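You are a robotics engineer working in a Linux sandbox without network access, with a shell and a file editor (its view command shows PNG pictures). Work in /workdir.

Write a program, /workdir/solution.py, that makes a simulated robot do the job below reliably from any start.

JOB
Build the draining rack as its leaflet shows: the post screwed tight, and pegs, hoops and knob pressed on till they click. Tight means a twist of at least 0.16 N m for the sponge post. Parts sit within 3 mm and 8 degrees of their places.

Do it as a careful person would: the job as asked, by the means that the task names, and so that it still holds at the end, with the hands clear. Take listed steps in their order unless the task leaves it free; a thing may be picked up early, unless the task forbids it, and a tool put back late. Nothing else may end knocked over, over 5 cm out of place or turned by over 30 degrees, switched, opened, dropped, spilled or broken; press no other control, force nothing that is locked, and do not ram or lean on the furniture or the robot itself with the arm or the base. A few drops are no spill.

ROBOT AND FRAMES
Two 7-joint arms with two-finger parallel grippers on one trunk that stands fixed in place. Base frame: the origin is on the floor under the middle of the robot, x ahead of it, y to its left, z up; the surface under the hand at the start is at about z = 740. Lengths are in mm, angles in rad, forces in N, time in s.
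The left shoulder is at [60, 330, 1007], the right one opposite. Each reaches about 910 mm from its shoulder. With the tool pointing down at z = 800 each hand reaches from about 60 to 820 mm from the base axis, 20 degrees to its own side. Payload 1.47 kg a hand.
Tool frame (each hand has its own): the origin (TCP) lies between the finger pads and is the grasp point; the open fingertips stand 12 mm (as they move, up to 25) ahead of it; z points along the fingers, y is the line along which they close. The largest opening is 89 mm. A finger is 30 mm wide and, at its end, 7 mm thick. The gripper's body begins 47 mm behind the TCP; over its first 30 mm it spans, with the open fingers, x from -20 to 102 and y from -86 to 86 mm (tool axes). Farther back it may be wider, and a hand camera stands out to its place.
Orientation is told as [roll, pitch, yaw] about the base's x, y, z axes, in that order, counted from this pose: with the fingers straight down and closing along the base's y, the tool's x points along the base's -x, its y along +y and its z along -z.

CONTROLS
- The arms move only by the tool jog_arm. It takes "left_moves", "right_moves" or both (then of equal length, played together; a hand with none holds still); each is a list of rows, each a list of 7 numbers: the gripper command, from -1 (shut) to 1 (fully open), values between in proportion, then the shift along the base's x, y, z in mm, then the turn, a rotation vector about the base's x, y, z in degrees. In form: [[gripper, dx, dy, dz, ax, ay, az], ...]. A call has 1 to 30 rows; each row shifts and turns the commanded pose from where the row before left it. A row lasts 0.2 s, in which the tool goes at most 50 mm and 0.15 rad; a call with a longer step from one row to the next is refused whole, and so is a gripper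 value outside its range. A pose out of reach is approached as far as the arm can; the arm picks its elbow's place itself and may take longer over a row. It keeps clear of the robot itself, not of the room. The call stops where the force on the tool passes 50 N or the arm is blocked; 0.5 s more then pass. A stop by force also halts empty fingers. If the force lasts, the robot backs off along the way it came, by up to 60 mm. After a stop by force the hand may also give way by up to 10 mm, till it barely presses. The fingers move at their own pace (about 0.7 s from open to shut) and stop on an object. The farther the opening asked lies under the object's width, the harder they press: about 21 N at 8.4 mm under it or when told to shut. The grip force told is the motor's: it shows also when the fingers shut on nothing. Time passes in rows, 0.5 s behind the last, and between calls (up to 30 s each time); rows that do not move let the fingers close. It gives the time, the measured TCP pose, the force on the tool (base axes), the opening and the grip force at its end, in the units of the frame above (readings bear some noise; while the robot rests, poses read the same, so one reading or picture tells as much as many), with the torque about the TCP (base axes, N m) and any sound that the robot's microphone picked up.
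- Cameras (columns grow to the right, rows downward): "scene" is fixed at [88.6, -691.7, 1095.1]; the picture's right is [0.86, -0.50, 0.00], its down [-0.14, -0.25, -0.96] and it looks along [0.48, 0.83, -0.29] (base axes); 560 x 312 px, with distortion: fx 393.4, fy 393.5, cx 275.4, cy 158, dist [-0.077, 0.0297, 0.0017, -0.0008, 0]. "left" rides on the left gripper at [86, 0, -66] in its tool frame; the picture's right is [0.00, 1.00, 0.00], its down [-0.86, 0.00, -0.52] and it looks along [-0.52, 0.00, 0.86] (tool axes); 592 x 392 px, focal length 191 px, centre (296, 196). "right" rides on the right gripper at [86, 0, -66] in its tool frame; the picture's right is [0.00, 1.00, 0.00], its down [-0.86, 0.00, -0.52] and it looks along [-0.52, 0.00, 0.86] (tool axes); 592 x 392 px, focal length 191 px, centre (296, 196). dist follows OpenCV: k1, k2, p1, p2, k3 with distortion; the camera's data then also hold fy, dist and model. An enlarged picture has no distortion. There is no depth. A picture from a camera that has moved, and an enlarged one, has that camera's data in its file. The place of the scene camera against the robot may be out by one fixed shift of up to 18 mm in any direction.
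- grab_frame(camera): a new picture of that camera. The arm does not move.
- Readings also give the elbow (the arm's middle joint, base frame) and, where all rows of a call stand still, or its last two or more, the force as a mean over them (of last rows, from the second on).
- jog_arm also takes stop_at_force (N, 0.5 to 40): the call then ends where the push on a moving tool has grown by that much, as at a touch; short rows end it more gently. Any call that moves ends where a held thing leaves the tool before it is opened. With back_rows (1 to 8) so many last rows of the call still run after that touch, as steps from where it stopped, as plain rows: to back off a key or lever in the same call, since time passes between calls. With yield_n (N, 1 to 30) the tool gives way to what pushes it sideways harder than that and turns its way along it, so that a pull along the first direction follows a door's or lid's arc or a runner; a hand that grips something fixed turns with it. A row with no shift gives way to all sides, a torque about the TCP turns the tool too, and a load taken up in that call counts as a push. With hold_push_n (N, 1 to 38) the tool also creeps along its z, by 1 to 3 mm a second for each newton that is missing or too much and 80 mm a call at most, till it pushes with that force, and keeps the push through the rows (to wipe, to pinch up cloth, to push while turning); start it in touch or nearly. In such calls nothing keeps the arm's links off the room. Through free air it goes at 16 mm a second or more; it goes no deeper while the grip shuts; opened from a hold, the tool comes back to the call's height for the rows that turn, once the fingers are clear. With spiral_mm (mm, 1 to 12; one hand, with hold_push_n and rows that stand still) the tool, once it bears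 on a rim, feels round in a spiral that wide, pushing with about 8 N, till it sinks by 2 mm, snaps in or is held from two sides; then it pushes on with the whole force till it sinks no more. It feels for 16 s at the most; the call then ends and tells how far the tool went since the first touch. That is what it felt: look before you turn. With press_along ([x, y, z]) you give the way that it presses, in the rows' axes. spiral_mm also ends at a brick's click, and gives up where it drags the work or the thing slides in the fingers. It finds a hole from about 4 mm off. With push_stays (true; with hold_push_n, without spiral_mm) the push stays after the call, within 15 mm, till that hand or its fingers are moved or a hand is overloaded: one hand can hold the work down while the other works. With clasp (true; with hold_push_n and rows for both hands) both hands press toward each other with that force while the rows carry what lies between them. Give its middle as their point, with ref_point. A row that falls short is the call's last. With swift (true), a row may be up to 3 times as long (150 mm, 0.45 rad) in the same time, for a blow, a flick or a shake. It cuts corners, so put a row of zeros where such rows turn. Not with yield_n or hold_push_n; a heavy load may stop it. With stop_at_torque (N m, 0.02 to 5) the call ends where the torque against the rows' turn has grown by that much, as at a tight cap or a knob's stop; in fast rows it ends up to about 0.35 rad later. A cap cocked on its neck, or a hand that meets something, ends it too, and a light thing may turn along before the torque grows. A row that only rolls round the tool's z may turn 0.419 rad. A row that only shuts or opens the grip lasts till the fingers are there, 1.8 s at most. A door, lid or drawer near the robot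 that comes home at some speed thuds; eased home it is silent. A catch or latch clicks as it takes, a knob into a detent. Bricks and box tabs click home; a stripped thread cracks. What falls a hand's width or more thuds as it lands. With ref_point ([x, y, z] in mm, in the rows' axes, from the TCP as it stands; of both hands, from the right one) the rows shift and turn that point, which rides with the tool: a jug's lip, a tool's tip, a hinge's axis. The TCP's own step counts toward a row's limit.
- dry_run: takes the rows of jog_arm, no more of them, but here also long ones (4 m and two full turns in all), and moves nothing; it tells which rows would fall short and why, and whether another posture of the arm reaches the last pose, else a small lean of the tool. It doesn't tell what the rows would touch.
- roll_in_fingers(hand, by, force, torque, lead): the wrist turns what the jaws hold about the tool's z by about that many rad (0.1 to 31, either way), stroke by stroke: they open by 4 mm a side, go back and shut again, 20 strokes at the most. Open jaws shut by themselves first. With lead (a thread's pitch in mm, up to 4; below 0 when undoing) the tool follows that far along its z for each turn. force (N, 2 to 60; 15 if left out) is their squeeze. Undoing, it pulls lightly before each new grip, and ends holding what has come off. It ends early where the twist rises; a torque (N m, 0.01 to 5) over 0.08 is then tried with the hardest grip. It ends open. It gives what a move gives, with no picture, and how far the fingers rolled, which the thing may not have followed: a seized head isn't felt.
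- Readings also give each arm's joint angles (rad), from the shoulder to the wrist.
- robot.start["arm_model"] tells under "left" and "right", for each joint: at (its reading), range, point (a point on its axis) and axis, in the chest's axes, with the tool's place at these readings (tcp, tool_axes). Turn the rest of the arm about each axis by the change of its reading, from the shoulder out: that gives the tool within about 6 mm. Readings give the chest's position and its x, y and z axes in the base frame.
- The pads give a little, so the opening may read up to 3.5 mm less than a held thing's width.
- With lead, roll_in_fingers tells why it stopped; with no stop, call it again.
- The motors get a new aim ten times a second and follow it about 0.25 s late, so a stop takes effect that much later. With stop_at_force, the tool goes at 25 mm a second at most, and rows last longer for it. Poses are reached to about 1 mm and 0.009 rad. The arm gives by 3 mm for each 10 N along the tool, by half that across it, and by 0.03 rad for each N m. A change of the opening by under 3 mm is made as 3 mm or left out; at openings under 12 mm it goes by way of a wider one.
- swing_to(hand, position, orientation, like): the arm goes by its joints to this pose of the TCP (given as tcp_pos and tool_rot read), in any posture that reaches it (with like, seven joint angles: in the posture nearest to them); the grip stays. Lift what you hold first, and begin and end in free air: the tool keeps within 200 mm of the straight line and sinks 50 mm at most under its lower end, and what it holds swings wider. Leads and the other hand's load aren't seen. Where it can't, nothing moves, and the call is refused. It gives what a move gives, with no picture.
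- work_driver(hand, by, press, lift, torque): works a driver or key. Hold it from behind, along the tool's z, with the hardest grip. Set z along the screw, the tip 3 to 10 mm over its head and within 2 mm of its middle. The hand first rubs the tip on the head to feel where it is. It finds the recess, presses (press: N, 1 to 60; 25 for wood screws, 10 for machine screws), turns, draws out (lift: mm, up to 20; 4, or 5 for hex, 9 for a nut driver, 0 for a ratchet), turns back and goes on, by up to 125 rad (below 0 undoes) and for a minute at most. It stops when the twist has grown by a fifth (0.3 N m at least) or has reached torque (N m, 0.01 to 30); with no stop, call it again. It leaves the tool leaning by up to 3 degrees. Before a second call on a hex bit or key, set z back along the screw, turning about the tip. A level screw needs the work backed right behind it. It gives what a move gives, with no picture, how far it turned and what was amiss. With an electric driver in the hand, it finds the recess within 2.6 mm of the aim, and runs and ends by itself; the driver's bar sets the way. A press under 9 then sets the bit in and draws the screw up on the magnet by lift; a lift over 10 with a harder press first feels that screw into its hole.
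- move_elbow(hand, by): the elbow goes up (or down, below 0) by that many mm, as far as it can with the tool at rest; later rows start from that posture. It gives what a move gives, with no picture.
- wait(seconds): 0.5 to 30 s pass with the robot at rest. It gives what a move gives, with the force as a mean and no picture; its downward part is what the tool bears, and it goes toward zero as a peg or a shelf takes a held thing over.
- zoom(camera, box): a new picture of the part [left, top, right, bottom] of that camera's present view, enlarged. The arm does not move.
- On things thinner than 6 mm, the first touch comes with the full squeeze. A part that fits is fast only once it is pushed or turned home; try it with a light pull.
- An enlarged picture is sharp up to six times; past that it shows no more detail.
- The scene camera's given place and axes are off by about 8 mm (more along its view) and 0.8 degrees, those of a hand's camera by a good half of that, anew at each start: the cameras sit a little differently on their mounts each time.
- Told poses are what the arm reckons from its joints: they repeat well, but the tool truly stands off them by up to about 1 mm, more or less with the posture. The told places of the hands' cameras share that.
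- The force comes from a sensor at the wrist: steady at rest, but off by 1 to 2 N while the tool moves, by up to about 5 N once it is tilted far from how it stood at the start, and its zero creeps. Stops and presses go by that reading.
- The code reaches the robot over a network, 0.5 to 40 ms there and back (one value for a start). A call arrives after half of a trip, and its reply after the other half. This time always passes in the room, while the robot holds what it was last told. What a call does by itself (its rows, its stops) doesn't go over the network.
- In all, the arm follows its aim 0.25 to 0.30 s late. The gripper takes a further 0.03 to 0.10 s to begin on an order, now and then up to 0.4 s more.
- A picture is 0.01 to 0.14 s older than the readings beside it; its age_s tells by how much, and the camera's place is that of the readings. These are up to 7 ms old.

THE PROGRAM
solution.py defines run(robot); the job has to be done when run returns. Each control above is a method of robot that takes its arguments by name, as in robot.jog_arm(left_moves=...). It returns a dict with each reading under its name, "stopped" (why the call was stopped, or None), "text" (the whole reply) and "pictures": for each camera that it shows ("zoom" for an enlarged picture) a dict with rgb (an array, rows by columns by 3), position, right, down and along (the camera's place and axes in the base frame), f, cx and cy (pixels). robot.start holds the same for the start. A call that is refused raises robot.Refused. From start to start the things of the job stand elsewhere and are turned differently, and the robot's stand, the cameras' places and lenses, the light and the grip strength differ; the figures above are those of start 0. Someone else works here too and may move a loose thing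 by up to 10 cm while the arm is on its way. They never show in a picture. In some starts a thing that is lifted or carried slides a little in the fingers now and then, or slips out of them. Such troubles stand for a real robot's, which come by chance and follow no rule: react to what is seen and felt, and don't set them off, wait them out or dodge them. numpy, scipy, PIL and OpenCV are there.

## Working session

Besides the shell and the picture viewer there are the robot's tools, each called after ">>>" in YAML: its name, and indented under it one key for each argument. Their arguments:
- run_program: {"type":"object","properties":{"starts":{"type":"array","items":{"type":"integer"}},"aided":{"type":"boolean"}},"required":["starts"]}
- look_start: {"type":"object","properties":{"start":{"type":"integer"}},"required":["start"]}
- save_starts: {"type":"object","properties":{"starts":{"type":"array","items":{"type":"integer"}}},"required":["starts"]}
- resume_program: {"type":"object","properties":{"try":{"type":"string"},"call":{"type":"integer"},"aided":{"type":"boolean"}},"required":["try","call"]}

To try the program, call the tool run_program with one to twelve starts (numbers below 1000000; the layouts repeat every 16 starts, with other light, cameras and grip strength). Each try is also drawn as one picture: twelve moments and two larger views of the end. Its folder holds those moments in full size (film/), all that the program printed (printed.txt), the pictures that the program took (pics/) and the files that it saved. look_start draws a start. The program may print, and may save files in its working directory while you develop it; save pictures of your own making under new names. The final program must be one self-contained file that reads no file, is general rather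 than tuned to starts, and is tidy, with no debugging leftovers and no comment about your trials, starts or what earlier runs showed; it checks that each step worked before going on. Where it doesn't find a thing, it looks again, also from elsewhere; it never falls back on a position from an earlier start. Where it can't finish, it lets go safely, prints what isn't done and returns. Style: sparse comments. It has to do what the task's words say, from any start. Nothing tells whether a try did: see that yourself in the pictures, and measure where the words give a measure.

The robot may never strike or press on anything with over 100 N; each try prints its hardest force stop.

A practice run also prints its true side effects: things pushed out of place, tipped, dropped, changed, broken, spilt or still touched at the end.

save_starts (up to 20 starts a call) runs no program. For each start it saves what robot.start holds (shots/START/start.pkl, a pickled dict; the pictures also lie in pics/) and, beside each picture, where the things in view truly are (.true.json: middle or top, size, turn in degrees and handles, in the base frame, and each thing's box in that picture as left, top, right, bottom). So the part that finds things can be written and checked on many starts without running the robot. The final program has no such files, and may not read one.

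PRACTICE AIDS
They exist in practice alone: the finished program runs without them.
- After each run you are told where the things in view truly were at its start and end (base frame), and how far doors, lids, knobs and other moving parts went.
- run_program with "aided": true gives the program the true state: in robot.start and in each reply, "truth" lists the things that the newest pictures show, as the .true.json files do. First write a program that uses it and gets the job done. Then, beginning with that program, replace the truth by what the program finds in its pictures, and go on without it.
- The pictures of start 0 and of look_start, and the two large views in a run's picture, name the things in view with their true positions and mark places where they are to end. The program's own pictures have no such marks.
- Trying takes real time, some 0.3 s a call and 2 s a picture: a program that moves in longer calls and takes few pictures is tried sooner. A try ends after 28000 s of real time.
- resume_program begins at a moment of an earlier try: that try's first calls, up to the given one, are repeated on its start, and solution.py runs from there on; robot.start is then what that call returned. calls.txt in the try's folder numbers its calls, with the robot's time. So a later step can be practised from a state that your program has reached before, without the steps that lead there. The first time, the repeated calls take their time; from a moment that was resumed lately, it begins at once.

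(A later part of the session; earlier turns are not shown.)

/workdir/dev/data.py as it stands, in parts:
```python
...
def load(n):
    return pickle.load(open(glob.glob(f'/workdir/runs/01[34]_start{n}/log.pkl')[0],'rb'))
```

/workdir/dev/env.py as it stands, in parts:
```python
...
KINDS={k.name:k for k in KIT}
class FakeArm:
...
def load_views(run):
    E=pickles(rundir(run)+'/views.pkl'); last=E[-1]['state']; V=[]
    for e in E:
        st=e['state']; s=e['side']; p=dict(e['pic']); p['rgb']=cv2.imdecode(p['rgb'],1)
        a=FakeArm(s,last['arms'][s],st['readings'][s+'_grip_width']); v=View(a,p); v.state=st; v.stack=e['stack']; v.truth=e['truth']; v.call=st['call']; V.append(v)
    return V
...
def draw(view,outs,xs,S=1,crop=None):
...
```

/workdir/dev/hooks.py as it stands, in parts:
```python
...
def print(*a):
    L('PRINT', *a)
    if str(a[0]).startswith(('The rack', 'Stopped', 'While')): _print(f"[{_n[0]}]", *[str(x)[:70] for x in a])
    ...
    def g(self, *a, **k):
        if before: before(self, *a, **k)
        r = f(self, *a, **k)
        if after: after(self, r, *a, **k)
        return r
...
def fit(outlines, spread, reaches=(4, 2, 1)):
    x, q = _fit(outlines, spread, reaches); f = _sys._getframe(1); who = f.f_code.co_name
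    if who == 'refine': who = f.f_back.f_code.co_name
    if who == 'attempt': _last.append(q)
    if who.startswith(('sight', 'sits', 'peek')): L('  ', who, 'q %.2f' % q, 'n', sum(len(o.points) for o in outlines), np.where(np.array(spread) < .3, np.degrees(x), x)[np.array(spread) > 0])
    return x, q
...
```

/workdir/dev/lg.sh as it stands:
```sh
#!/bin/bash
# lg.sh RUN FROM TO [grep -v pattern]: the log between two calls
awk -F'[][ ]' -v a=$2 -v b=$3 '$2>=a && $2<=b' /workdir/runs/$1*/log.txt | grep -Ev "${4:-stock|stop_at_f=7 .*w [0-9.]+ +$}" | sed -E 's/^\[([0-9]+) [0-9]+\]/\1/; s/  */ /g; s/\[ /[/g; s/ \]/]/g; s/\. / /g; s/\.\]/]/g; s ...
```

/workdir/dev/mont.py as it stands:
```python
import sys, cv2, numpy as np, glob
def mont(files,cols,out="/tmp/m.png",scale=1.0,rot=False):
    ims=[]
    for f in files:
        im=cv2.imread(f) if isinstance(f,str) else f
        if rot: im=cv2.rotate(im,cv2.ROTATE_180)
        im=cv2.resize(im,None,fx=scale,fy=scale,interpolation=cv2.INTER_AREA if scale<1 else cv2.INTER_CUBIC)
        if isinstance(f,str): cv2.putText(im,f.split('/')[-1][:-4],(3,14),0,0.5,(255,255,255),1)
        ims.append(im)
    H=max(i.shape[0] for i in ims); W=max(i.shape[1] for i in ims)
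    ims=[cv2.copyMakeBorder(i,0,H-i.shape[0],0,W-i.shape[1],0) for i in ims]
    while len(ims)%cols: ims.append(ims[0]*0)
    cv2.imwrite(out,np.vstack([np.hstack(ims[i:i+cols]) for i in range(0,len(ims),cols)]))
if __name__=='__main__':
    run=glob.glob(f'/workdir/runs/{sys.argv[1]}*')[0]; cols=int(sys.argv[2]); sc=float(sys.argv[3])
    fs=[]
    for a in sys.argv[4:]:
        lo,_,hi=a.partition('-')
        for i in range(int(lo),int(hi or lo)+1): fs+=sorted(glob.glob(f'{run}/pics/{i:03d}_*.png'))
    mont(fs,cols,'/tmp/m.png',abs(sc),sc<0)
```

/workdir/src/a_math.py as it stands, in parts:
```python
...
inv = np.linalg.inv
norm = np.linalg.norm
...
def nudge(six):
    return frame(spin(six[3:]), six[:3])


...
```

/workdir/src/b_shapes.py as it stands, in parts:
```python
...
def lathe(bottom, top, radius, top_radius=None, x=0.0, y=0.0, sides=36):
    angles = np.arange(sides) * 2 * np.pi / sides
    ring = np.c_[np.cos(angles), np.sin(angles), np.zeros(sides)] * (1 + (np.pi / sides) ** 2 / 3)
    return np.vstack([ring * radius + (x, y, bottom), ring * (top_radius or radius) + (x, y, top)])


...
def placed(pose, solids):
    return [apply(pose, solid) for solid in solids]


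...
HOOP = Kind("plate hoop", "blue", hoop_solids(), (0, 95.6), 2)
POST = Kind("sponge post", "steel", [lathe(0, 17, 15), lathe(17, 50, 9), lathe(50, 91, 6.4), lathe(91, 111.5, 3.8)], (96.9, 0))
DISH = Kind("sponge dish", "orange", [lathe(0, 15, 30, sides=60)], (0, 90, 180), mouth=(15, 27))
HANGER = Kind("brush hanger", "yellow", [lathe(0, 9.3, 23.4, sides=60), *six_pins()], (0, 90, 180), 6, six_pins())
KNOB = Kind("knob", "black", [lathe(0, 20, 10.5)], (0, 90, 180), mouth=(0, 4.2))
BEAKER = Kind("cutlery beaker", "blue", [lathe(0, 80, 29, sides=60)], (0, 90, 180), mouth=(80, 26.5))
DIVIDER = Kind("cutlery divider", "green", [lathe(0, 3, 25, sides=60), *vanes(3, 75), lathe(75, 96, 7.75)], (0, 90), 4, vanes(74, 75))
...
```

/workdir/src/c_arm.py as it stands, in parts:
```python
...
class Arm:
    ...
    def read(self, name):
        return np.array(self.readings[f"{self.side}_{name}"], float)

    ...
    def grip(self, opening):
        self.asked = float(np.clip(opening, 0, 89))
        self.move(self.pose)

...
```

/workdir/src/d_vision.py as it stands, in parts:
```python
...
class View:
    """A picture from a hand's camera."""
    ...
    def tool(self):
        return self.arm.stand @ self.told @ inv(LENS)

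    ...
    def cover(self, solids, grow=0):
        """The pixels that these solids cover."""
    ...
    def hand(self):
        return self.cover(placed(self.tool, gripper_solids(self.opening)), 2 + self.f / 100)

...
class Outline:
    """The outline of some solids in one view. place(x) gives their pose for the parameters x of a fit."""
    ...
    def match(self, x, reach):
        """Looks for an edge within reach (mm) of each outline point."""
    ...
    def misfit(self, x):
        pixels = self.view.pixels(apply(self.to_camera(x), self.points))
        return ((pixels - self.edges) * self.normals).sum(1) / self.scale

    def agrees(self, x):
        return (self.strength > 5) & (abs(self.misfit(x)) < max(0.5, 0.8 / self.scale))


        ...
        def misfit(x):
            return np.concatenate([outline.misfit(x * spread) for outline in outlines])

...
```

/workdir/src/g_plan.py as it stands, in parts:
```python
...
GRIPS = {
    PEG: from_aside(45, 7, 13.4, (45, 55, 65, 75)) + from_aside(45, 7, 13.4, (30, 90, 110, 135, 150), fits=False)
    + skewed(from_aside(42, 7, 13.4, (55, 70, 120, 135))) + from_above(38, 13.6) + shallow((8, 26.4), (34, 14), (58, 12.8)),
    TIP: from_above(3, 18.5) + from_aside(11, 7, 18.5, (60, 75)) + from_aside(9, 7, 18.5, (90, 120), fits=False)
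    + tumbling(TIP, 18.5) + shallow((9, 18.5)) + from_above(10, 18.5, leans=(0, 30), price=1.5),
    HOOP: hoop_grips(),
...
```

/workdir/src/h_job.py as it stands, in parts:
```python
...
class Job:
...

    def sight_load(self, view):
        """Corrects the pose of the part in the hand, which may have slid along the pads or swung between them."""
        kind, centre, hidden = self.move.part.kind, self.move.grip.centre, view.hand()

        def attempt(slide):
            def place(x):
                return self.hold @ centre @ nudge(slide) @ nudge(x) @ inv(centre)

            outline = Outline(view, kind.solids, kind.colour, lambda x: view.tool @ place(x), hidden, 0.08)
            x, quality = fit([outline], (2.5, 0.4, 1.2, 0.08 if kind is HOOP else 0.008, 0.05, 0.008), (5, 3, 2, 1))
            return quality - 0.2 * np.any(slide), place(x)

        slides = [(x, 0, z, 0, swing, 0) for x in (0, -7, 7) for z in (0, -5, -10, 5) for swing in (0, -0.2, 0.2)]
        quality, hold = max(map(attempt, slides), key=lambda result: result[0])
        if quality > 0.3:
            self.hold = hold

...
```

View /tmp/m.png

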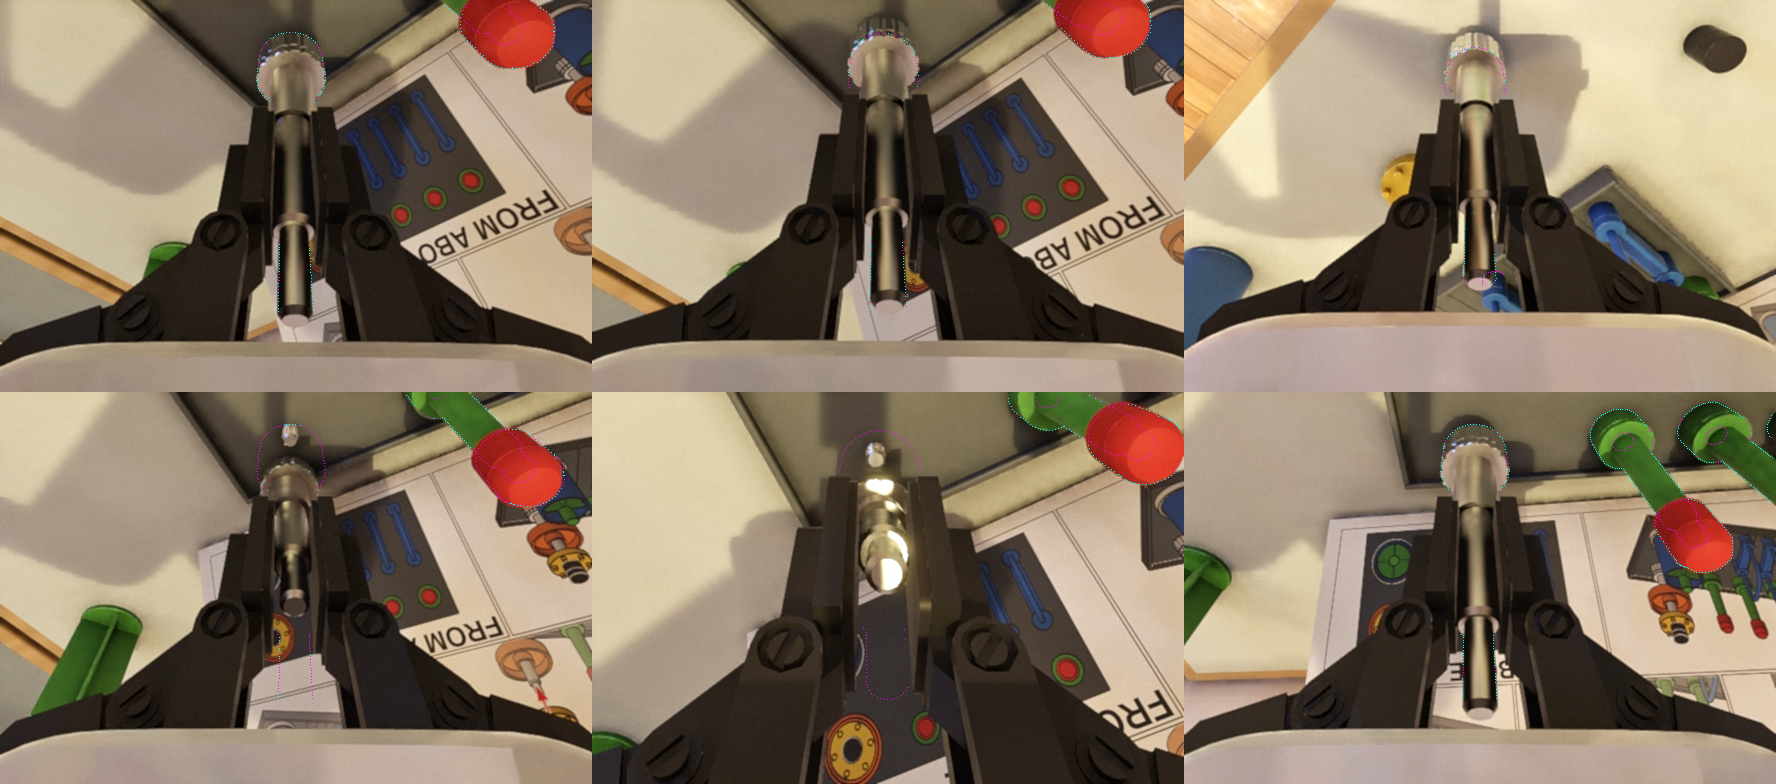

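```bash
cd /workdir && for s in 32 33 34 35; do echo == $s; grep -E 'STEP|sight_load' runs/024_start$s*/log.txt | sed -E 's/^\[([0-9]+) [0-9]+\]/\1/; s/  */ /g; s/\[ /[/g; s/ \]/]/g; s/sight_load //' | awk '/STEP/{printf "\n%s:", $3; next}{printf " | %s", $0}' | awk -v s=$s 's==35 || /[ \[]-?([2-9]|[1-9][0-9])\.[0-9]?[] ]/' | cut -c1-420; done; cat src/g_plan.py
```

```text
== 32
15: | 716 q 0.92/0.93 [0.4 -0. -0.9] [-0. 2.6 0.]
== 33
15: | 779 q 0.92/0.93 [-0.6 -0. -0.7] [0. 2.4 -0.]
16: | 821 q 0.74/0.87 [-0.4 -0.1 -2.1] [-0.1 -0.3 -0.]
17: | 853 q 0.62/0.83 [-3.2 0. -4.4] [0.1 -1.1 -0.]
== 34
12: | 543 q 0.68/0.88 [1.1 -0.2 3.3] [0.3 1.1 0.] | 568 q 0.80/0.80 [0.4 0. -0.3] [-0.1 0.6 -0.]
== 35

0: | 35 q 0.88/0.88 [0.7 0.1 0.6] [-0.2 0.8 0.]
1: | 76 q 0.84/0.85 [0.7 0.1 0.4] [-0.1 0.8 -0.]
2: | 118 q 0.87/0.87 [0.4 0.2 0.1] [-0.3 0.2 0.]
3: | 157 q 0.91/0.91 [0.5 0. 0.1] [0.5 0.2 -0.] | 179 q 0.91/0.91 [0.3 0. 0.4] [-0. 1.2 -0.]
4: | 219 q 0.79/0.79 [-0.2 0. 0.2] [0. -0.5 -0.]
5: | 250 q 0.76/0.81 [-0.4 0. 0.2] [-0. -0.6 0.]
6: | 283 q 0.84/0.90 [-0.6 -0. 0.2] [-0. -0.7 0.]
7: | 355 q 0.62/0.62 [-1.2 0. 0.3] [-0. -0.7 -0.] | 380 q 0.81/0.84 [0.1 0. 0.1] [-0. -0.4 0.]
8: | 415 q 0.60/0.87 [-4.6 0. 5.] [-0.2 -4. -0.]
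9: | 454 q 0.76/0.88 [0. 0.1 0.2] [-0.2 -0.4 0.1]
10: | 490 q 0.73/0.92 [-1.7 0.2 0.9] [-0.5 1.3 0.1]
11: | 523 q 0.97/0.97 [0.1 0. -0.2] [-0.1 0.2 -0.] | 545 q 0.69/0.84 [-0.3 0.1 0.1] [-0.5 -0.1 0.]
12: | 580 q 0.74/0.74 [1.5 -0.1 0.2] [0.1 0.7 -0.] | 605 q 0.64/0.76 [-3. 0.1 0.3] [-0.1 5.3 0.] | 669 q 0.70/0.70 [0.5 -0.1 -0.5] [0.1 1.7 -0.] | 733 q 0.73/0.73 [0. -0. -0.] [-0. -0. -0.] | 891 q 0.55/0.74 [1. -0. -0.5] [0.1 2. -0.] | 937 q 0.21/0.64 [-10. -0. -9.2] [0.2 16.8 -0.] | 999 q 0.18/0.44 [0. -0. 0.] [-0. 0. 0.] | 1061 q 0.27/0.50 [0. -0. 0.] [-0. 0. 0.] | 1217 q 0.10/0.30 [0. -0. 0.] [-0. 0. 0.] | 1263 q
13: | 1351 q 0.89/0.89 [-0.6 -0. -0.8] [-0. -0.8 0.]
14: | 1386 q 0.89/0.89 [0.1 0. -0.9] [-0. -1.9 0.]
15: | 1417 q 0.85/0.85 [-0.3 -0. -0.7] [-0. 0.5 -0.]
16: | 1491 q 0.70/0.87 [-0.1 0.1 -0.9] [0.1 -0.4 0.]
17: | 1521 q 0.82/0.84 [0.3 0. -0.] [-0. 0.7 0.]
# ---------------------------------------------------------------- ways to hold and to move a part

PAD = 15.5


@dataclass(eq=False)
class Grip:
    pose: np.ndarray        # of the tool, in the part's frame
    centre: np.ndarray      # between the pads: x along them, y across them, z along the part
    width: float
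    price: float
    fits: bool              # whether the part can be fitted in this grip
    skew: float = 0.0       # degrees by which the shutting fingers have to swing the part round

    @property
    def gap(self):
        return self.width + 14 + 0.5 * abs(self.skew)

    def on(self, poses):
        return about((poses @ self.centre)[..., :3, 3], self.skew) @ poses @ self.pose


def make_grip(lean, corner, out, height, width, heading=0, side=1, price=0.0, fits=True):
    """The tool leans by lean from the part's axis; the pads' upper (1) or lower (-1) corner is at this height and this far out from it."""
    pose = (turn(Z, heading) @ shift(out, 0, height) @ turn(Y, -lean) @ frame(np.diag([side, -side, -1]), 0)
            @ shift(-side * corner * PAD, 0, -fingertip(width)))
    centre = turn(Z, heading) @ shift(z=height - corner * 5)
    return Grip(pose, centre, width, price + 0.008 * min(lean, 45) + 0.15 * (side < 0), fits)


def from_above(height, width, headings=(0,), leans=(0, 15, 30, 45), **more):
    return [make_grip(lean, -1, -PAD * (1 - 0.85 * lean / 45) * np.cos(np.radians(lean)), height, width, heading, side, **more)
            for lean in leans for side in ((1, -1) if lean else (1,)) for heading in headings]


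def from_aside(middle, bite, width, leans, headings=(0,), **more):
    """Grips on a lying part: the pads meet it about a middle height and reach down past its axis by bite."""
    grips = []
    for lean in leans:
        corner = 1 if lean <= 90 else -1
        slope = np.tan(np.radians(min(lean, 180 - lean, 89)))
        height = middle + corner * min(PAD, bite * (slope - 1 / slope) / 2)
        grips += [make_grip(lean, corner, bite, height, width, heading, side, **more) for heading in headings for side in (1, -1)]
    return grips


def hoop_grips():
    """On the bar and a little way into one bend, so that the hoop can't swing; a lying hoop is taken by a leg."""
    grips = [make_grip(lean, -1, 0.32 * lean - 25.5, 66 - 0.3 * lean, 5.7, 90, side) for lean in (0, 15, 30, 45) for side in (1, -1)]
    grips.append(make_grip(0, -1, -5.5, 66, 5.7, 90))
    for grip in grips:
        grip.centre = turn(Z, 90) @ shift(z=75)
    legs = from_aside(44, 4, 5.7, (45, 60, 90), range(-30, 31, 15), fits=False)
    return grips + carried(legs, shift(y=35)) + carried(legs, shift(y=-35))


def carried(grips, pose):
    return [replace(grip, pose=pose @ grip.pose, centre=pose @ grip.centre, fits=False) for grip in grips]


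def skewed(grips):
    return [replace(grip, skew=skew, price=grip.price + abs(skew) / 20, fits=False) for grip in grips for skew in (-45, -22, 22, 45)]


def shallow(*places):
    """Grips with just the fingertips, at places (height, width) along a part that lies among other things."""
    return [grip for middle, width in places for grip in from_aside(middle, 2.5, width, (55, 90, 125), price=1.5, fits=False)]


def tumbling(kind, width):
    """Grips with which a short part is turned a quarter, from either end to its side or back."""
    grips = [make_grip(lean, -1, min(width / 2 - 0.3 - 2 * PAD * np.cos(np.radians(lean)), -3), 0.3, width, side=side, price=0.5, fits=False)
             for lean, side in ((54, 1), (36, -1))]
    return grips + carried(grips, kind.overturn)


GRIPS = {
    PEG: from_aside(45, 7, 13.4, (45, 55, 65, 75)) + from_aside(45, 7, 13.4, (30, 90, 110, 135, 150), fits=False)
    + skewed(from_aside(42, 7, 13.4, (55, 70, 120, 135))) + from_above(38, 13.6) + shallow((8, 26.4), (34, 14), (58, 12.8)),
    TIP: from_above(3, 18.5) + from_aside(11, 7, 18.5, (60, 75)) + from_aside(9, 7, 18.5, (90, 120), fits=False)
    + tumbling(TIP, 18.5) + shallow((9, 18.5)) + from_above(10, 18.5, leans=(0, 30), price=1.5),
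    HOOP: hoop_grips(),
    POST: from_above(54, 12.7, leans=(0,)) + from_above(54, 12.7, leans=(15, 30), fits=False) + shallow((33, 17.7), (70, 12.7))
    + from_aside(40, 9, 17.7, (30, 45, 55, 65, 75, 90, 110, 135, 150), fits=False) + skewed(from_aside(40, 9, 17.7, (45, 65, 120, 140))),
    DISH: from_above(3, 60) + tumbling(DISH, 60) + from_above(8, 60, leans=(0, 30), price=1.5),
    HANGER: from_above(2.5, 46.8, range(0, 60, 15), (0, 15, 30)) + tumbling(HANGER, 46.8),
    KNOB: from_above(8, 21, leans=(0, 15, 30)) + tumbling(KNOB, 21) + shallow((10, 21)),
    BEAKER: from_above(55, 58) + from_aside(60, 10, 58, (45, 60)) + from_aside(25, 10, 58, (90, 120, 135), fits=False),
    DIVIDER: from_above(81, 15.5, range(0, 90, 15), (0, 15, 30)) + from_aside(88, 5, 15.5, (30, 45, 90), range(0, 90, 15), fits=False),
}
FOOT_GRIPS = from_above(6.5, 30, leans=(32, 40))
FINGERTIPS = np.array([make_grip(lean, -1, -2 if lean else -PAD, 0, 0).pose for lean in (0, 15, 30)])


def alike(kind, pose):
    """The poses in which a part of this kind looks as it does in the given one."""
    count = kind.folds or 24
    return pose @ turn(Z, np.arange(count) * 360 / count)


class Planner:
    def __init__(self, arms):
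        self.arms, self.failed = arms, []

    def costs(self, arm, poses, openings, terrain):
        """What it costs to bring an open hand to each of these tool poses."""
        cost = np.full(len(poses), np.inf)
        lean = angle_between(poses[:, :3, 2], -Z)
        able = np.flatnonzero((lean < 77) & (abs(poses[:, 2, 1]) < 0.15) & (norm(arm.wrist(poses) - arm.pivots[0], axis=1) < STRETCH + 10))
        if len(able):
            cost[able] = terrain.crowding(arm, poses[able], openings) + (lean[able] / 70) ** 4
        for other, pose in self.failed:
            cost += 2 * (other is arm) * (norm((poses - pose)[:, :3, 3], axis=1) < 110) * (norm(turn_between(pose, poses), axis=1) < 0.3)
        return cost

    def best(self, arms, tools, openings, terrain, *stages):
        """The arm and the tool pose, out of some, for which all stages of a motion come cheapest."""
        tools = tools.reshape(-1, 4, 4)
        costs = np.tile(angle_between(tools[:, :3, 2], -Z) / 20, (len(arms), 1))
        for arm, cost in zip(arms, costs):
            for stage in stages:
                cost += self.costs(arm, stage @ tools, openings, terrain)
                if np.isfinite(cost).any():
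                    cost[np.isfinite(cost)] += arm.strain(stage @ tools[np.isfinite(cost)])
        if not np.isfinite(costs).any():
            raise Trouble("there is no room for the hand")
        side, index = np.unravel_index(costs.argmin(), costs.shape)
        return arms[side], tools[index]

    def options(self, kind, poses, terrain, ways):
        """For each of a part's poses and each way (arm, grip) to hold it: the least cost, and the tool's pose for it."""
        variants = np.array([alike(kind, pose) for pose in poses])
        tools = np.array([np.concatenate([grip.on(variants[:1]), variants[1:] @ grip.pose]) for _, grip in ways])
        cost = np.array([self.costs(arm, tool.reshape(-1, 4, 4), (grip.width, grip.gap), terrain).reshape(tool.shape[:2])
                         for (arm, grip), tool in zip(ways, tools)])
        for arm in self.arms:
            chosen = np.isfinite(cost) & np.array([other is arm for other, _ in ways])[:, None, None]
            if chosen.any():
                cost[chosen] += arm.strain(tools[chosen])
        best = cost.argmin(2)[..., None, None, None]
        return cost.min(2).T, np.swapaxes(np.take_along_axis(tools, best, 2)[:, :, 0], 0, 1)

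    def plan(self, part, terrain, busy, seat=None, rests=()):
        """The first move on the cheapest way to a part's seat, by way of rests on the table if need be; without a seat, to a rest."""
        ways = [(arm, grip) for arm in self.arms for grip in GRIPS[part.kind] if len(rests) or grip.fits]
        cost, tools = self.options(part.kind, [part.pose, *rests] + [seat] * (seat is not None), terrain, ways)
        togo = np.zeros(len(cost) - 1)
        if seat is not None:
            cost[-1, [not grip.fits for _, grip in ways]] = togo[:-1] = np.inf
        legs = cost[:, None] + cost[None, 1:] + [2 + grip.price + 0.3 * (arm is not busy) for arm, grip in ways]
        leg = legs.min(2)
        for _ in range(3):
            togo = np.minimum(togo, (leg[1:] + togo).min(1))
        stop = np.argmin(leg[0] + togo)
        way = legs[0, stop].argmin()
        arm, grip = ways[way]
        return Move(leg[0, stop] + togo[stop], part, arm, grip, tools[0, way], tools[stop + 1, way] @ inv(grip.pose), stop == len(rests))


@dataclass(eq=False)
class Move:
    cost: float
    part: Part
    arm: Arm
    grip: Grip
    pick: np.ndarray        # the tool's pose for taking the part
    goal: np.ndarray        # the part's pose at the end
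    final: bool             # whether that is its seat
```

```bash
cd /workdir && dev/lg.sh 024_start35 918 946 zzz; sed -n '921,938p' runs/024_start35*/calls.txt | cut -c1-200; cat > /tmp/a.py <<'E'
exec(open('/workdir/dev/env.py').read())
V=load_views('024_start35')
vs=[v for v in V if v.call in (601,921,933,995,1057,1217)]
mont([v.rgb[...,::-1] for v in vs],3)
E
python3 /tmp/a.py
```

```text
918 candidates [('1.61', [431.0, 50.0, 796.0], [0.0, 0.0, 10.0], 0), ('1.31', [426.0, 50.0, 794.0], [1.0, 0.0, 10.0], 1), ('0.63', [363.0, 49.0, 796.0
918 PRINT found sponge post [431.2 49.8 795.8] [0 0 10] False
918 draw_near
918 MOVE sponge post [431.2 49.8 795.8] right lean 0+ skew 0 cost 2.0 final
921 sight_part q 0.74 n 161 [0 -0.3]
927 grip 0 12.7 28.2 [431.6 50.1 819.1] [-0.2 -0.3 -0.2]
927 insert
933 sight_rack q 0.90 n 284 [0.1 -0.2 0.2 0]
937 sight_load q 0.21/0.64 [-10 -0 -9.2] [0.2 16.8 -0]
940 r 10 f2.5 [687.4 -182.3 851.5] F [0.2 -0.6 -0.2] w 12.7 row 5: TOUCH 
944 bear 8 [-0.4 0.4 10 -0.1 -0.1] -> [-0.1 1.2 10.1 -0.4 0.2] F [-0.6 1.3 0.1] 
944 9.9:2(1.3) 9.9:5(1.4) 10.1:9(1.7) 10.1:0(1.4)
921 814.5 s zoom
922 814.5 s dry_run
923 815.3 s jog_arm
924 815.3 s dry_run
925 818.3 s jog_arm
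926 819.5 s jog_arm
927 820.4 s jog_arm
928 820.5 s dry_run
929 823.2 s jog_arm
930 825.6 s jog_arm
931 825.6 s dry_run
932 826.4 s jog_arm
933 826.4 s zoom
934 826.5 s dry_run
935 827.4 s jog_arm
936 828.3 s jog_arm
937 828.3 s zoom
938 829.6 s jog_arm
```

View /tmp/m.png

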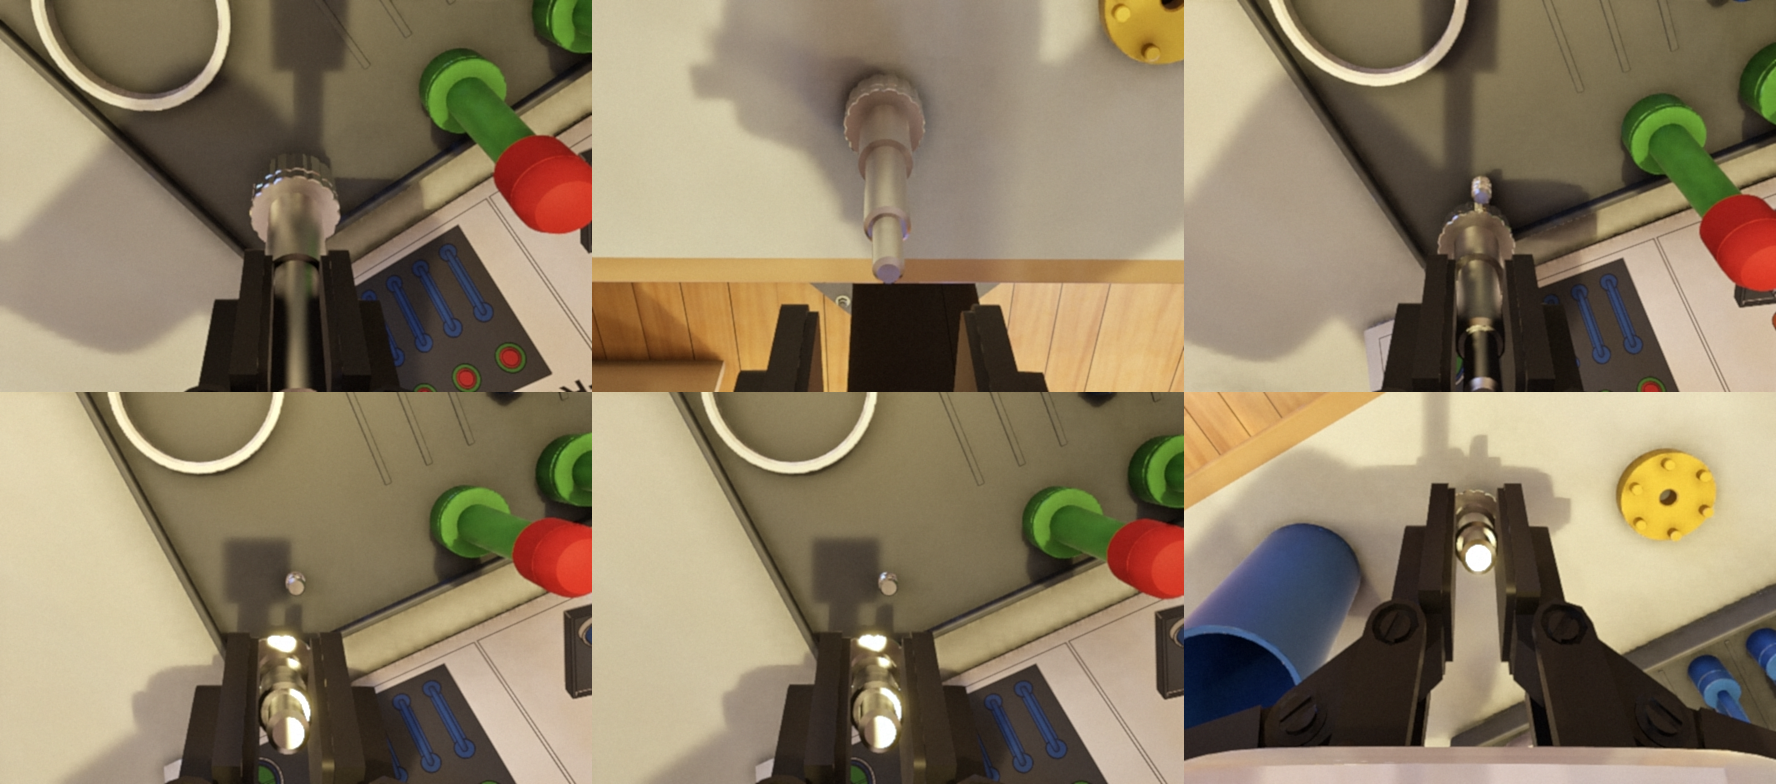

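```bash
cd /workdir && ls runs | tail -32 | tr '\n' ' '; cat dev/shapefit.py; cat > /tmp/a.py <<'E'
exec(open('/workdir/dev/env.py').read())
import os
D=[]
for d in sorted(glob.glob('/workdir/runs/*')):
    r=os.path.basename(d)
    if r[:3]<'015' or not os.path.exists(d+'/views.pkl'): continue
    try: V=load_views(r)
    except Exception as e: print(r,e); continue
    n=0
    for v in V:
        if v.stack[0] in('insert','put_down') and v.state['hold'] is not None:
            st=v.state; D.append(dict(run=r,call=v.call,kind=st['move'][0],grip=st['move'][1],hold=st['hold'],where=v.stack[0],rgb=v.rgb,f=v.f,centre=v.centre,told=v.told,opening=v.opening,arm=dict(v.arm.__dict__))); n+=1
    print(r,n,end='; ')
pickle.dump(D,open('/workdir/dev/held.pkl','wb'))
import collections; print(collections.Counter((d['kind'],d['where']) for d in D))
E
python3 /tmp/a.py
```

```text
014_start23 014_start24 014_start25 014_start26 014_start27 014_start28 014_start29 014_start30 014_start31 015_start16 015_start17 015_start18 015_start19 016_start17 017_start18 018_start16 018_start17 018_start18 018_start20 019_start18 020_start18 020_start20 021_start17 022_start16 022_start17 022_start18 022_start20 023_start17 024_start32 024_start33 024_start34 024_start35 exec(open('/workdir/dev/env.py').read())
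from scipy.optimize import minimize
def gather(kind,runs,most=24):
    data=[]
    for run in runs:
        for v in load_views(run):
            if 'sight_part' in v.stack:
                j=fake_job(v.state)
                for p in j.loose:
                    if p.kind is kind and v.contains(v.project(p.middle),90) and norm(p.middle-v.pose[:3,3])<260 and refine(p,[v],screens([v],p,j.things(p)))[1]>.5:
                        data.append((v,p,screens([v],p,j.things(p))[0]))
    return data[::len(data)//most+1]
def shapefit(kind,data,make,x0,dx,n=200):
    def ev(q,pr=False):
        solids,tilt=make(q); k=replace(kind,solids=solids); c=[];Q=[]
        for v,p,h in data:
            P=Part(k,p.pose@inv(kind.rest(kind.tilts[0]))@k.rest(tilt)); P.pose,qq=refine(P,[v],[h],(4,2,1)); o=Outline(v,k.solids,k.colour,lambda x:P.pose,h); o.match(None,1.5); m=o.misfit(None)[o.strength>8]
            if len(m)>20: c.append(np.mean(np.minimum(abs(m),1))); Q.append(qq)
        if pr: print('%.3f'%np.mean(c),np.round(Q,2))
        return np.mean(c)
    ev(x0,1); r=minimize(ev,x0,method='Nelder-Mead',options=dict(maxfev=n,initial_simplex=np.array(x0)+np.r_[[np.zeros(len(x0))],np.diag(dx)])); print(r.x); ev(r.x,1)
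015_start16 0; 015_start17 6; 015_start18 3; 015_start19 7; 018_start16 6; 018_start17 3; 018_start18 13; 018_start20 7; 019_start18 0; 020_start18 12; 020_start20 9; 022_start16 13; 022_start17 15; 022_start18 13; 022_start20 20; 024_start32 20; 024_start33 22; 024_start34 20; 024_start35 30; Counter({('cup peg', 'insert'): 58, ('peg tip', 'insert'): 48, ('plate hoop', 'insert'): 33, ('sponge post', 'insert'): 13, ('cup peg', 'put_down'): 13, ('knob', 'insert'): 10, ('sponge post', 'put_down'): 9, ('sponge dish', 'insert'): 7, ('brush hanger', 'insert'): 7, ('cutlery beaker', 'insert'): 6, ('cutlery divider', 'insert'): 6, ('peg tip', 'put_down'): 5, ('plate hoop', 'put_down'): 4})
```

```bash
cd /workdir && cat > dev/held.py <<'E'
exec(open('/workdir/dev/env.py').read())
def held(kind=None,where=None):
    out=[]
    for d in pickle.load(open('/workdir/dev/held.pkl','rb')):
        if kind not in(None,KINDS[d['kind']]) or where not in(None,d['where']): continue
        v=View.__new__(View); v.arm=FakeArm('x',d['arm']); v.rgb=d['rgb']; v.f=d['f']; v.centre=d['centre']; v.told=d['told']; v.opening=d['opening']
        v.smooth=cv2.GaussianBlur(v.rgb.astype(np.float32),(0,0),.7); v.kind=KINDS[d['kind']]; v.hold=d['hold']; v.name=f"{d['run'][:3]}_{d['run'][9:]}@{d['call']}"; v.where=d['where']
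        v.grip=min(GRIPS[v.kind],key=lambda g:norm((inv(g.pose)-v.hold)[:3]*(30,30,30,1))+g.price*.01)
        out.append(v)
    return out
E
cat > /tmp/a.py <<'E'
exec(open('/workdir/dev/held.py').read())
ims=[]
for v in held(POST,'insert'):
    im=v.rgb[15:365,235:355,::-1]; im=cv2.resize(im,None,fx=2,fy=2,interpolation=cv2.INTER_CUBIC); cv2.putText(im,v.name,(2,14),0,.5,(0,255,0),1); ims.append(im)
mont(ims[:7],7)
E
python3 /tmp/a.py
```

```text
(no output)
```

View /tmp/m.png

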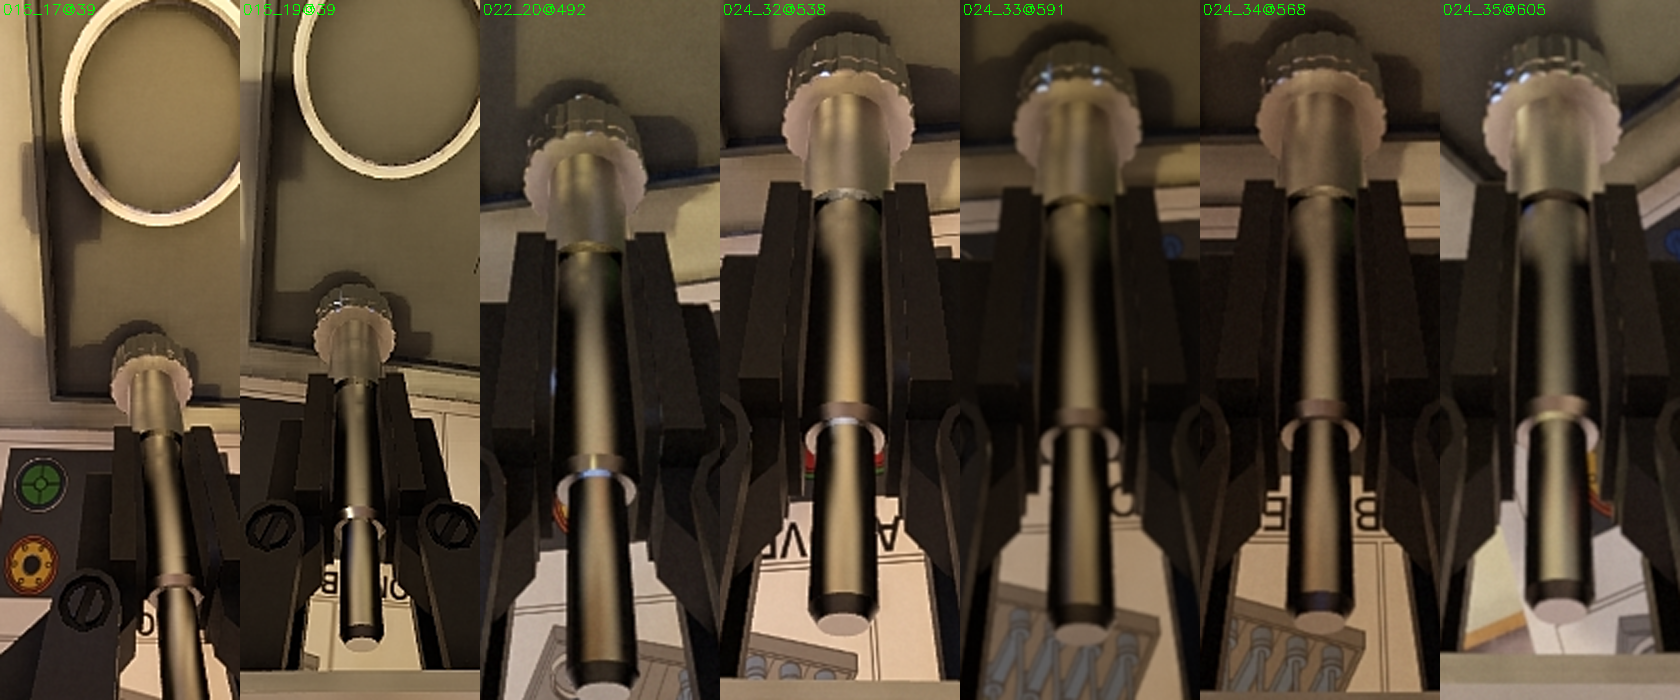

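```bash
cd /workdir && cat > /tmp/a.py <<'E'
exec(open('/workdir/dev/held.py').read())
from scipy.optimize import minimize
V=held(POST)
good=[v for v in V if v.name in('015_19@39','022_20@492','024_32@538','024_33@591','024_34@568','024_35@605','024_35@1263')]
def outs(v,q,slide=np.zeros(6),hold=None):
    c=v.grip.centre; hold=inv(v.grip.pose) if hold is None else hold
    def place(x): return v.tool@hold@c@nudge(slide)@nudge(x)@inv(c)
    faces=[lathe(z-.1,z,r) for z,r in zip(q[:3],q[3:6])]
    none=np.zeros(v.rgb.shape[:2],np.uint8)
    return [Outline(v,POST.solids,'steel',place,v.hand(),.08)]+[Outline(v,[f],'white',place,v.cover(placed(place(np.zeros(6)),[s for s in POST.solids if s[:,2].max()>f[0,2]+3]),2),.15) for f in faces]
def ev(q,pr=0):
    c=[];ims=[]
    for v in good:
        o=outs(v,q); x,Q=fit(o,(2.5,.4,1.2,.008,.05,.008),(3,2,1))
        for k in o[1:]:
            k.match(x,1); m=k.misfit(x)[k.strength>8]; c.append(np.mean(np.minimum(abs(m),.8)) if len(m)>3 else .8)
        if pr:
            print(v.name,x[:3],np.degrees(x[3:]),'%.2f'%Q,[round(k.agrees(x).mean(),2) for k in o],[len(k.points) for k in o])
            ims.append(draw(v,o,[x]*4,2)[30:730,470:710])
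    if pr: mont(ims,7)
    return np.mean(c)
q0=np.array([17,91,111.5,14,5.7,2.9]); print(ev(q0,1))
r=minimize(ev,q0,method='Nelder-Mead',options=dict(maxfev=150,initial_simplex=q0+np.r_[[np.zeros(6)],np.diag([1,.7,.7,.5,.3,.3])])); print(r.x,ev(r.x,1))
E
python3 /tmp/a.py
```

```text
015_19@39 [ 0.56 -0.1  -0.12] [-0.13  1.07  0.  ] 0.66 [np.float64(0.91), np.float64(0.32), np.float64(0.5), np.float64(0.29)] [90, 37, 18, 14]
022_20@492 [0.66 0.01 0.08] [ 0.06  1.07 -0.  ] 0.64 [np.float64(0.8), np.float64(0.46), np.float64(0.35), np.float64(0.31)] [144, 56, 20, 13]
024_32@538 [-0.08 -0.02  0.83] [ 0.13 -0.78  0.  ] 0.64 [np.float64(0.87), np.float64(0.21), np.float64(0.73), np.float64(0.46)] [119, 56, 11, 13]
024_33@591 [ 0.18 -0.03 -0.36] [-0.12  0.52  0.  ] 0.61 [np.float64(0.84), np.float64(0.38), np.float64(0.32), np.float64(0.08)] [142, 56, 19, 13]
024_34@568 [-0.2   0.03  0.56] [-0.12 -0.53 -0.  ] 0.67 [np.float64(0.89), np.float64(0.2), np.float64(0.77), np.float64(0.92)] [126, 56, 13, 13]
024_35@605 [0.61 0.07 0.27] [-0.15 -0.1   0.  ] 0.57 [np.float64(0.83), np.float64(0.1), np.float64(0.79), np.float64(0.5)] [115, 58, 19, 14]
024_35@1263 [-0.43  0.02  0.63] [ 0.19 -0.65  0.  ] 0.62 [np.float64(0.86), np.float64(0.1), np.float64(1.0), np.float64(0.5)] [109, 58, 13, 14]
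0.46856609094341933
015_19@39 [-0.4  -0.1   0.78] [-0.11 -0.38 -0.  ] 0.87 [np.float64(0.91), np.float64(0.98), np.float64(1.0), np.float64(0.54)] [86, 41, 5, 13]
022_20@492 [-0.15 -0.    1.12] [0.09 0.19 0.  ] 0.80 [np.float64(0.77), np.float64(0.87), np.float64(1.0), np.float64(1.0)] [144, 62, 8, 12]
024_32@538 [ 0.07 -0.05  0.48] [ 0.11 -0.3   0.  ] 0.87 [np.float64(0.9), np.float64(0.92), np.float64(1.0), np.float64(0.46)] [123, 61, 9, 13]
024_33@591 [-0.22 -0.05  0.55] [-0.15 -0.25  0.  ] 0.88 [np.float64(0.86), np.float64(0.95), np.float64(1.0), np.float64(1.0)] [131, 61, 8, 12]
024_34@568 [-0.2   0.01  0.14] [-0.15 -0.12  0.  ] 0.88 [np.float64(0.88), np.float64(0.95), np.float64(0.8), np.float64(0.92)] [129, 62, 15, 13]
024_35@605 [ 0.6   0.09 -0.16] [-0.13  0.24 -0.  ] 0.83 [np.float64(0.83), np.float64(0.97), np.float64(0.76), np.float64(0.54)] [116, 63, 17, 13]
024_35@1263 [-0.25  0.02  0.3 ] [ 0.18 -0.21  0.  ] 0.87 [np.float64(0.88), np.float64(0.95), np.float64(1.0), np.float64(0.46)] [109, 63, 12, 13]
[ 16.79  91.14 112.08  14.86   5.35   2.73] 0.13651799854611296
```

View /tmp/m.png

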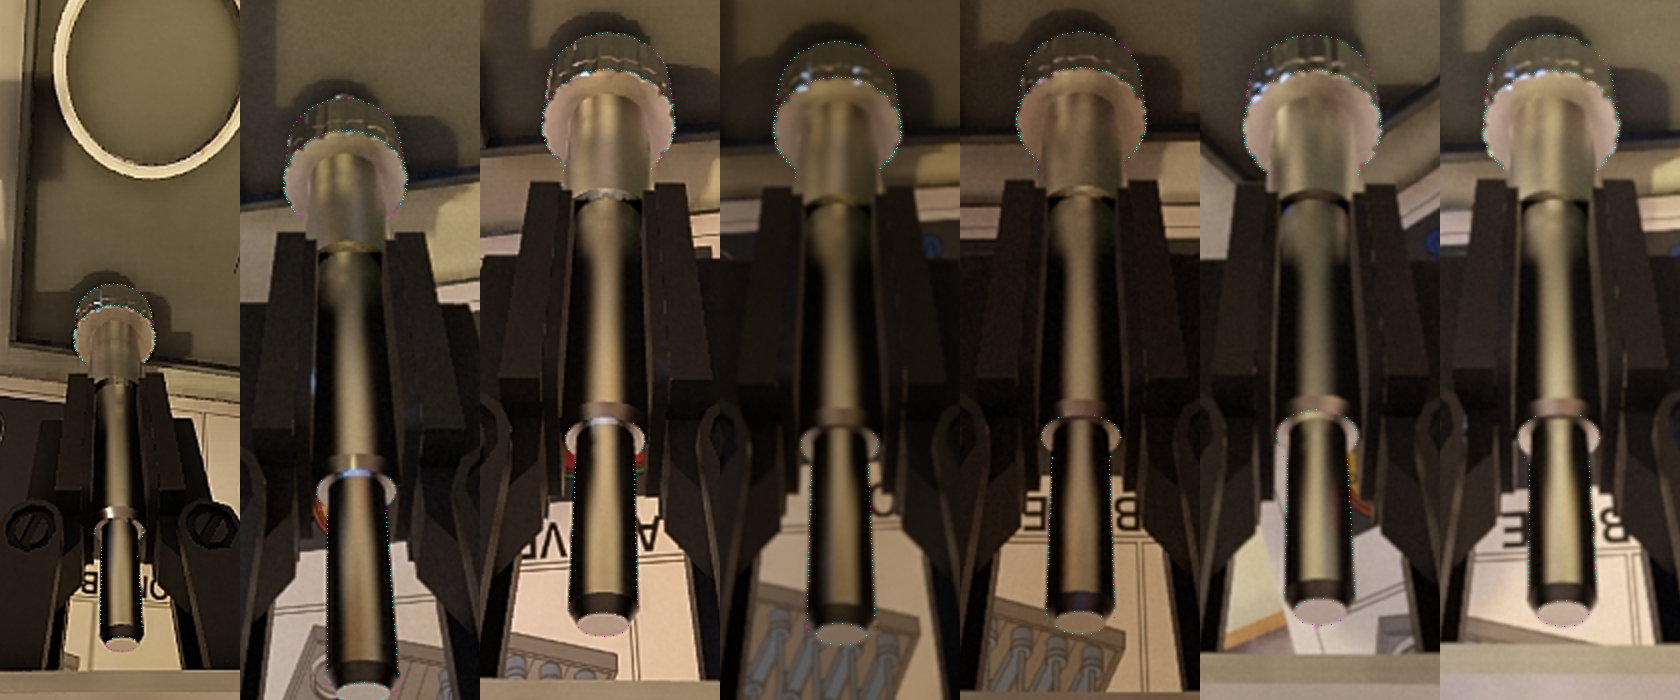

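```bash
cd /workdir && cat > /tmp/a.py <<'E'
exec(open('/workdir/dev/held.py').read())
ims=[]
for k in(HOOP,DISH,HANGER,KNOB,BEAKER,DIVIDER):
    V=[v for v in held(k,'insert') if v.name[:3]>='022']; Q=[];R=[]
    for v in V:
        c=v.grip.centre
        def place(x,v=v,c=c): return v.tool@v.hold@c@nudge(x)@inv(c)
        o=Outline(v,k.solids,k.colour,place,v.hand(),.08); x,q=fit([o],(2.5,.4,1.2,.08 if k is HOOP else .008,.05,.008),(5,3,2,1)); Q.append(q); R.append((v,o,x))
    print(k.name,np.round(Q,2))
    for i in np.argsort(Q)[[0,len(Q)//2]]:
        v,o,x=R[i]; im=draw(v,[o],[x],2,25); s=min(440/im.shape[1],400/im.shape[0]); im=cv2.resize(im,None,fx=s,fy=s,interpolation=cv2.INTER_AREA); cv2.putText(im,v.name+' %.2f'%Q[i],(2,14),0,.5,(0,255,0),1); ims.append(im)
mont(ims,4)
E
python3 /tmp/a.py
```

```text
plate hoop [0.85 0.85 0.85 0.9  0.87 0.89 0.88 0.83 0.81 0.8  0.81 0.82 0.85 0.89 0.81 0.76 0.78 0.86 0.79 0.88 0.8  0.71 0.78 0.78 0.68 0.82 0.73 0.82 0.6  0.76 0.73 0.69]
sponge dish [0.96 0.89 0.95 0.97 0.89]
brush hanger [0.88 0.89 0.81 0.82 0.89]
knob [0.55 0.92 0.92 0.92 0.85]
cutlery beaker [0.47 0.92 0.74 0.63 0.7 ]
cutlery divider [0.86 0.77 0.62 0.84 0.82]
```

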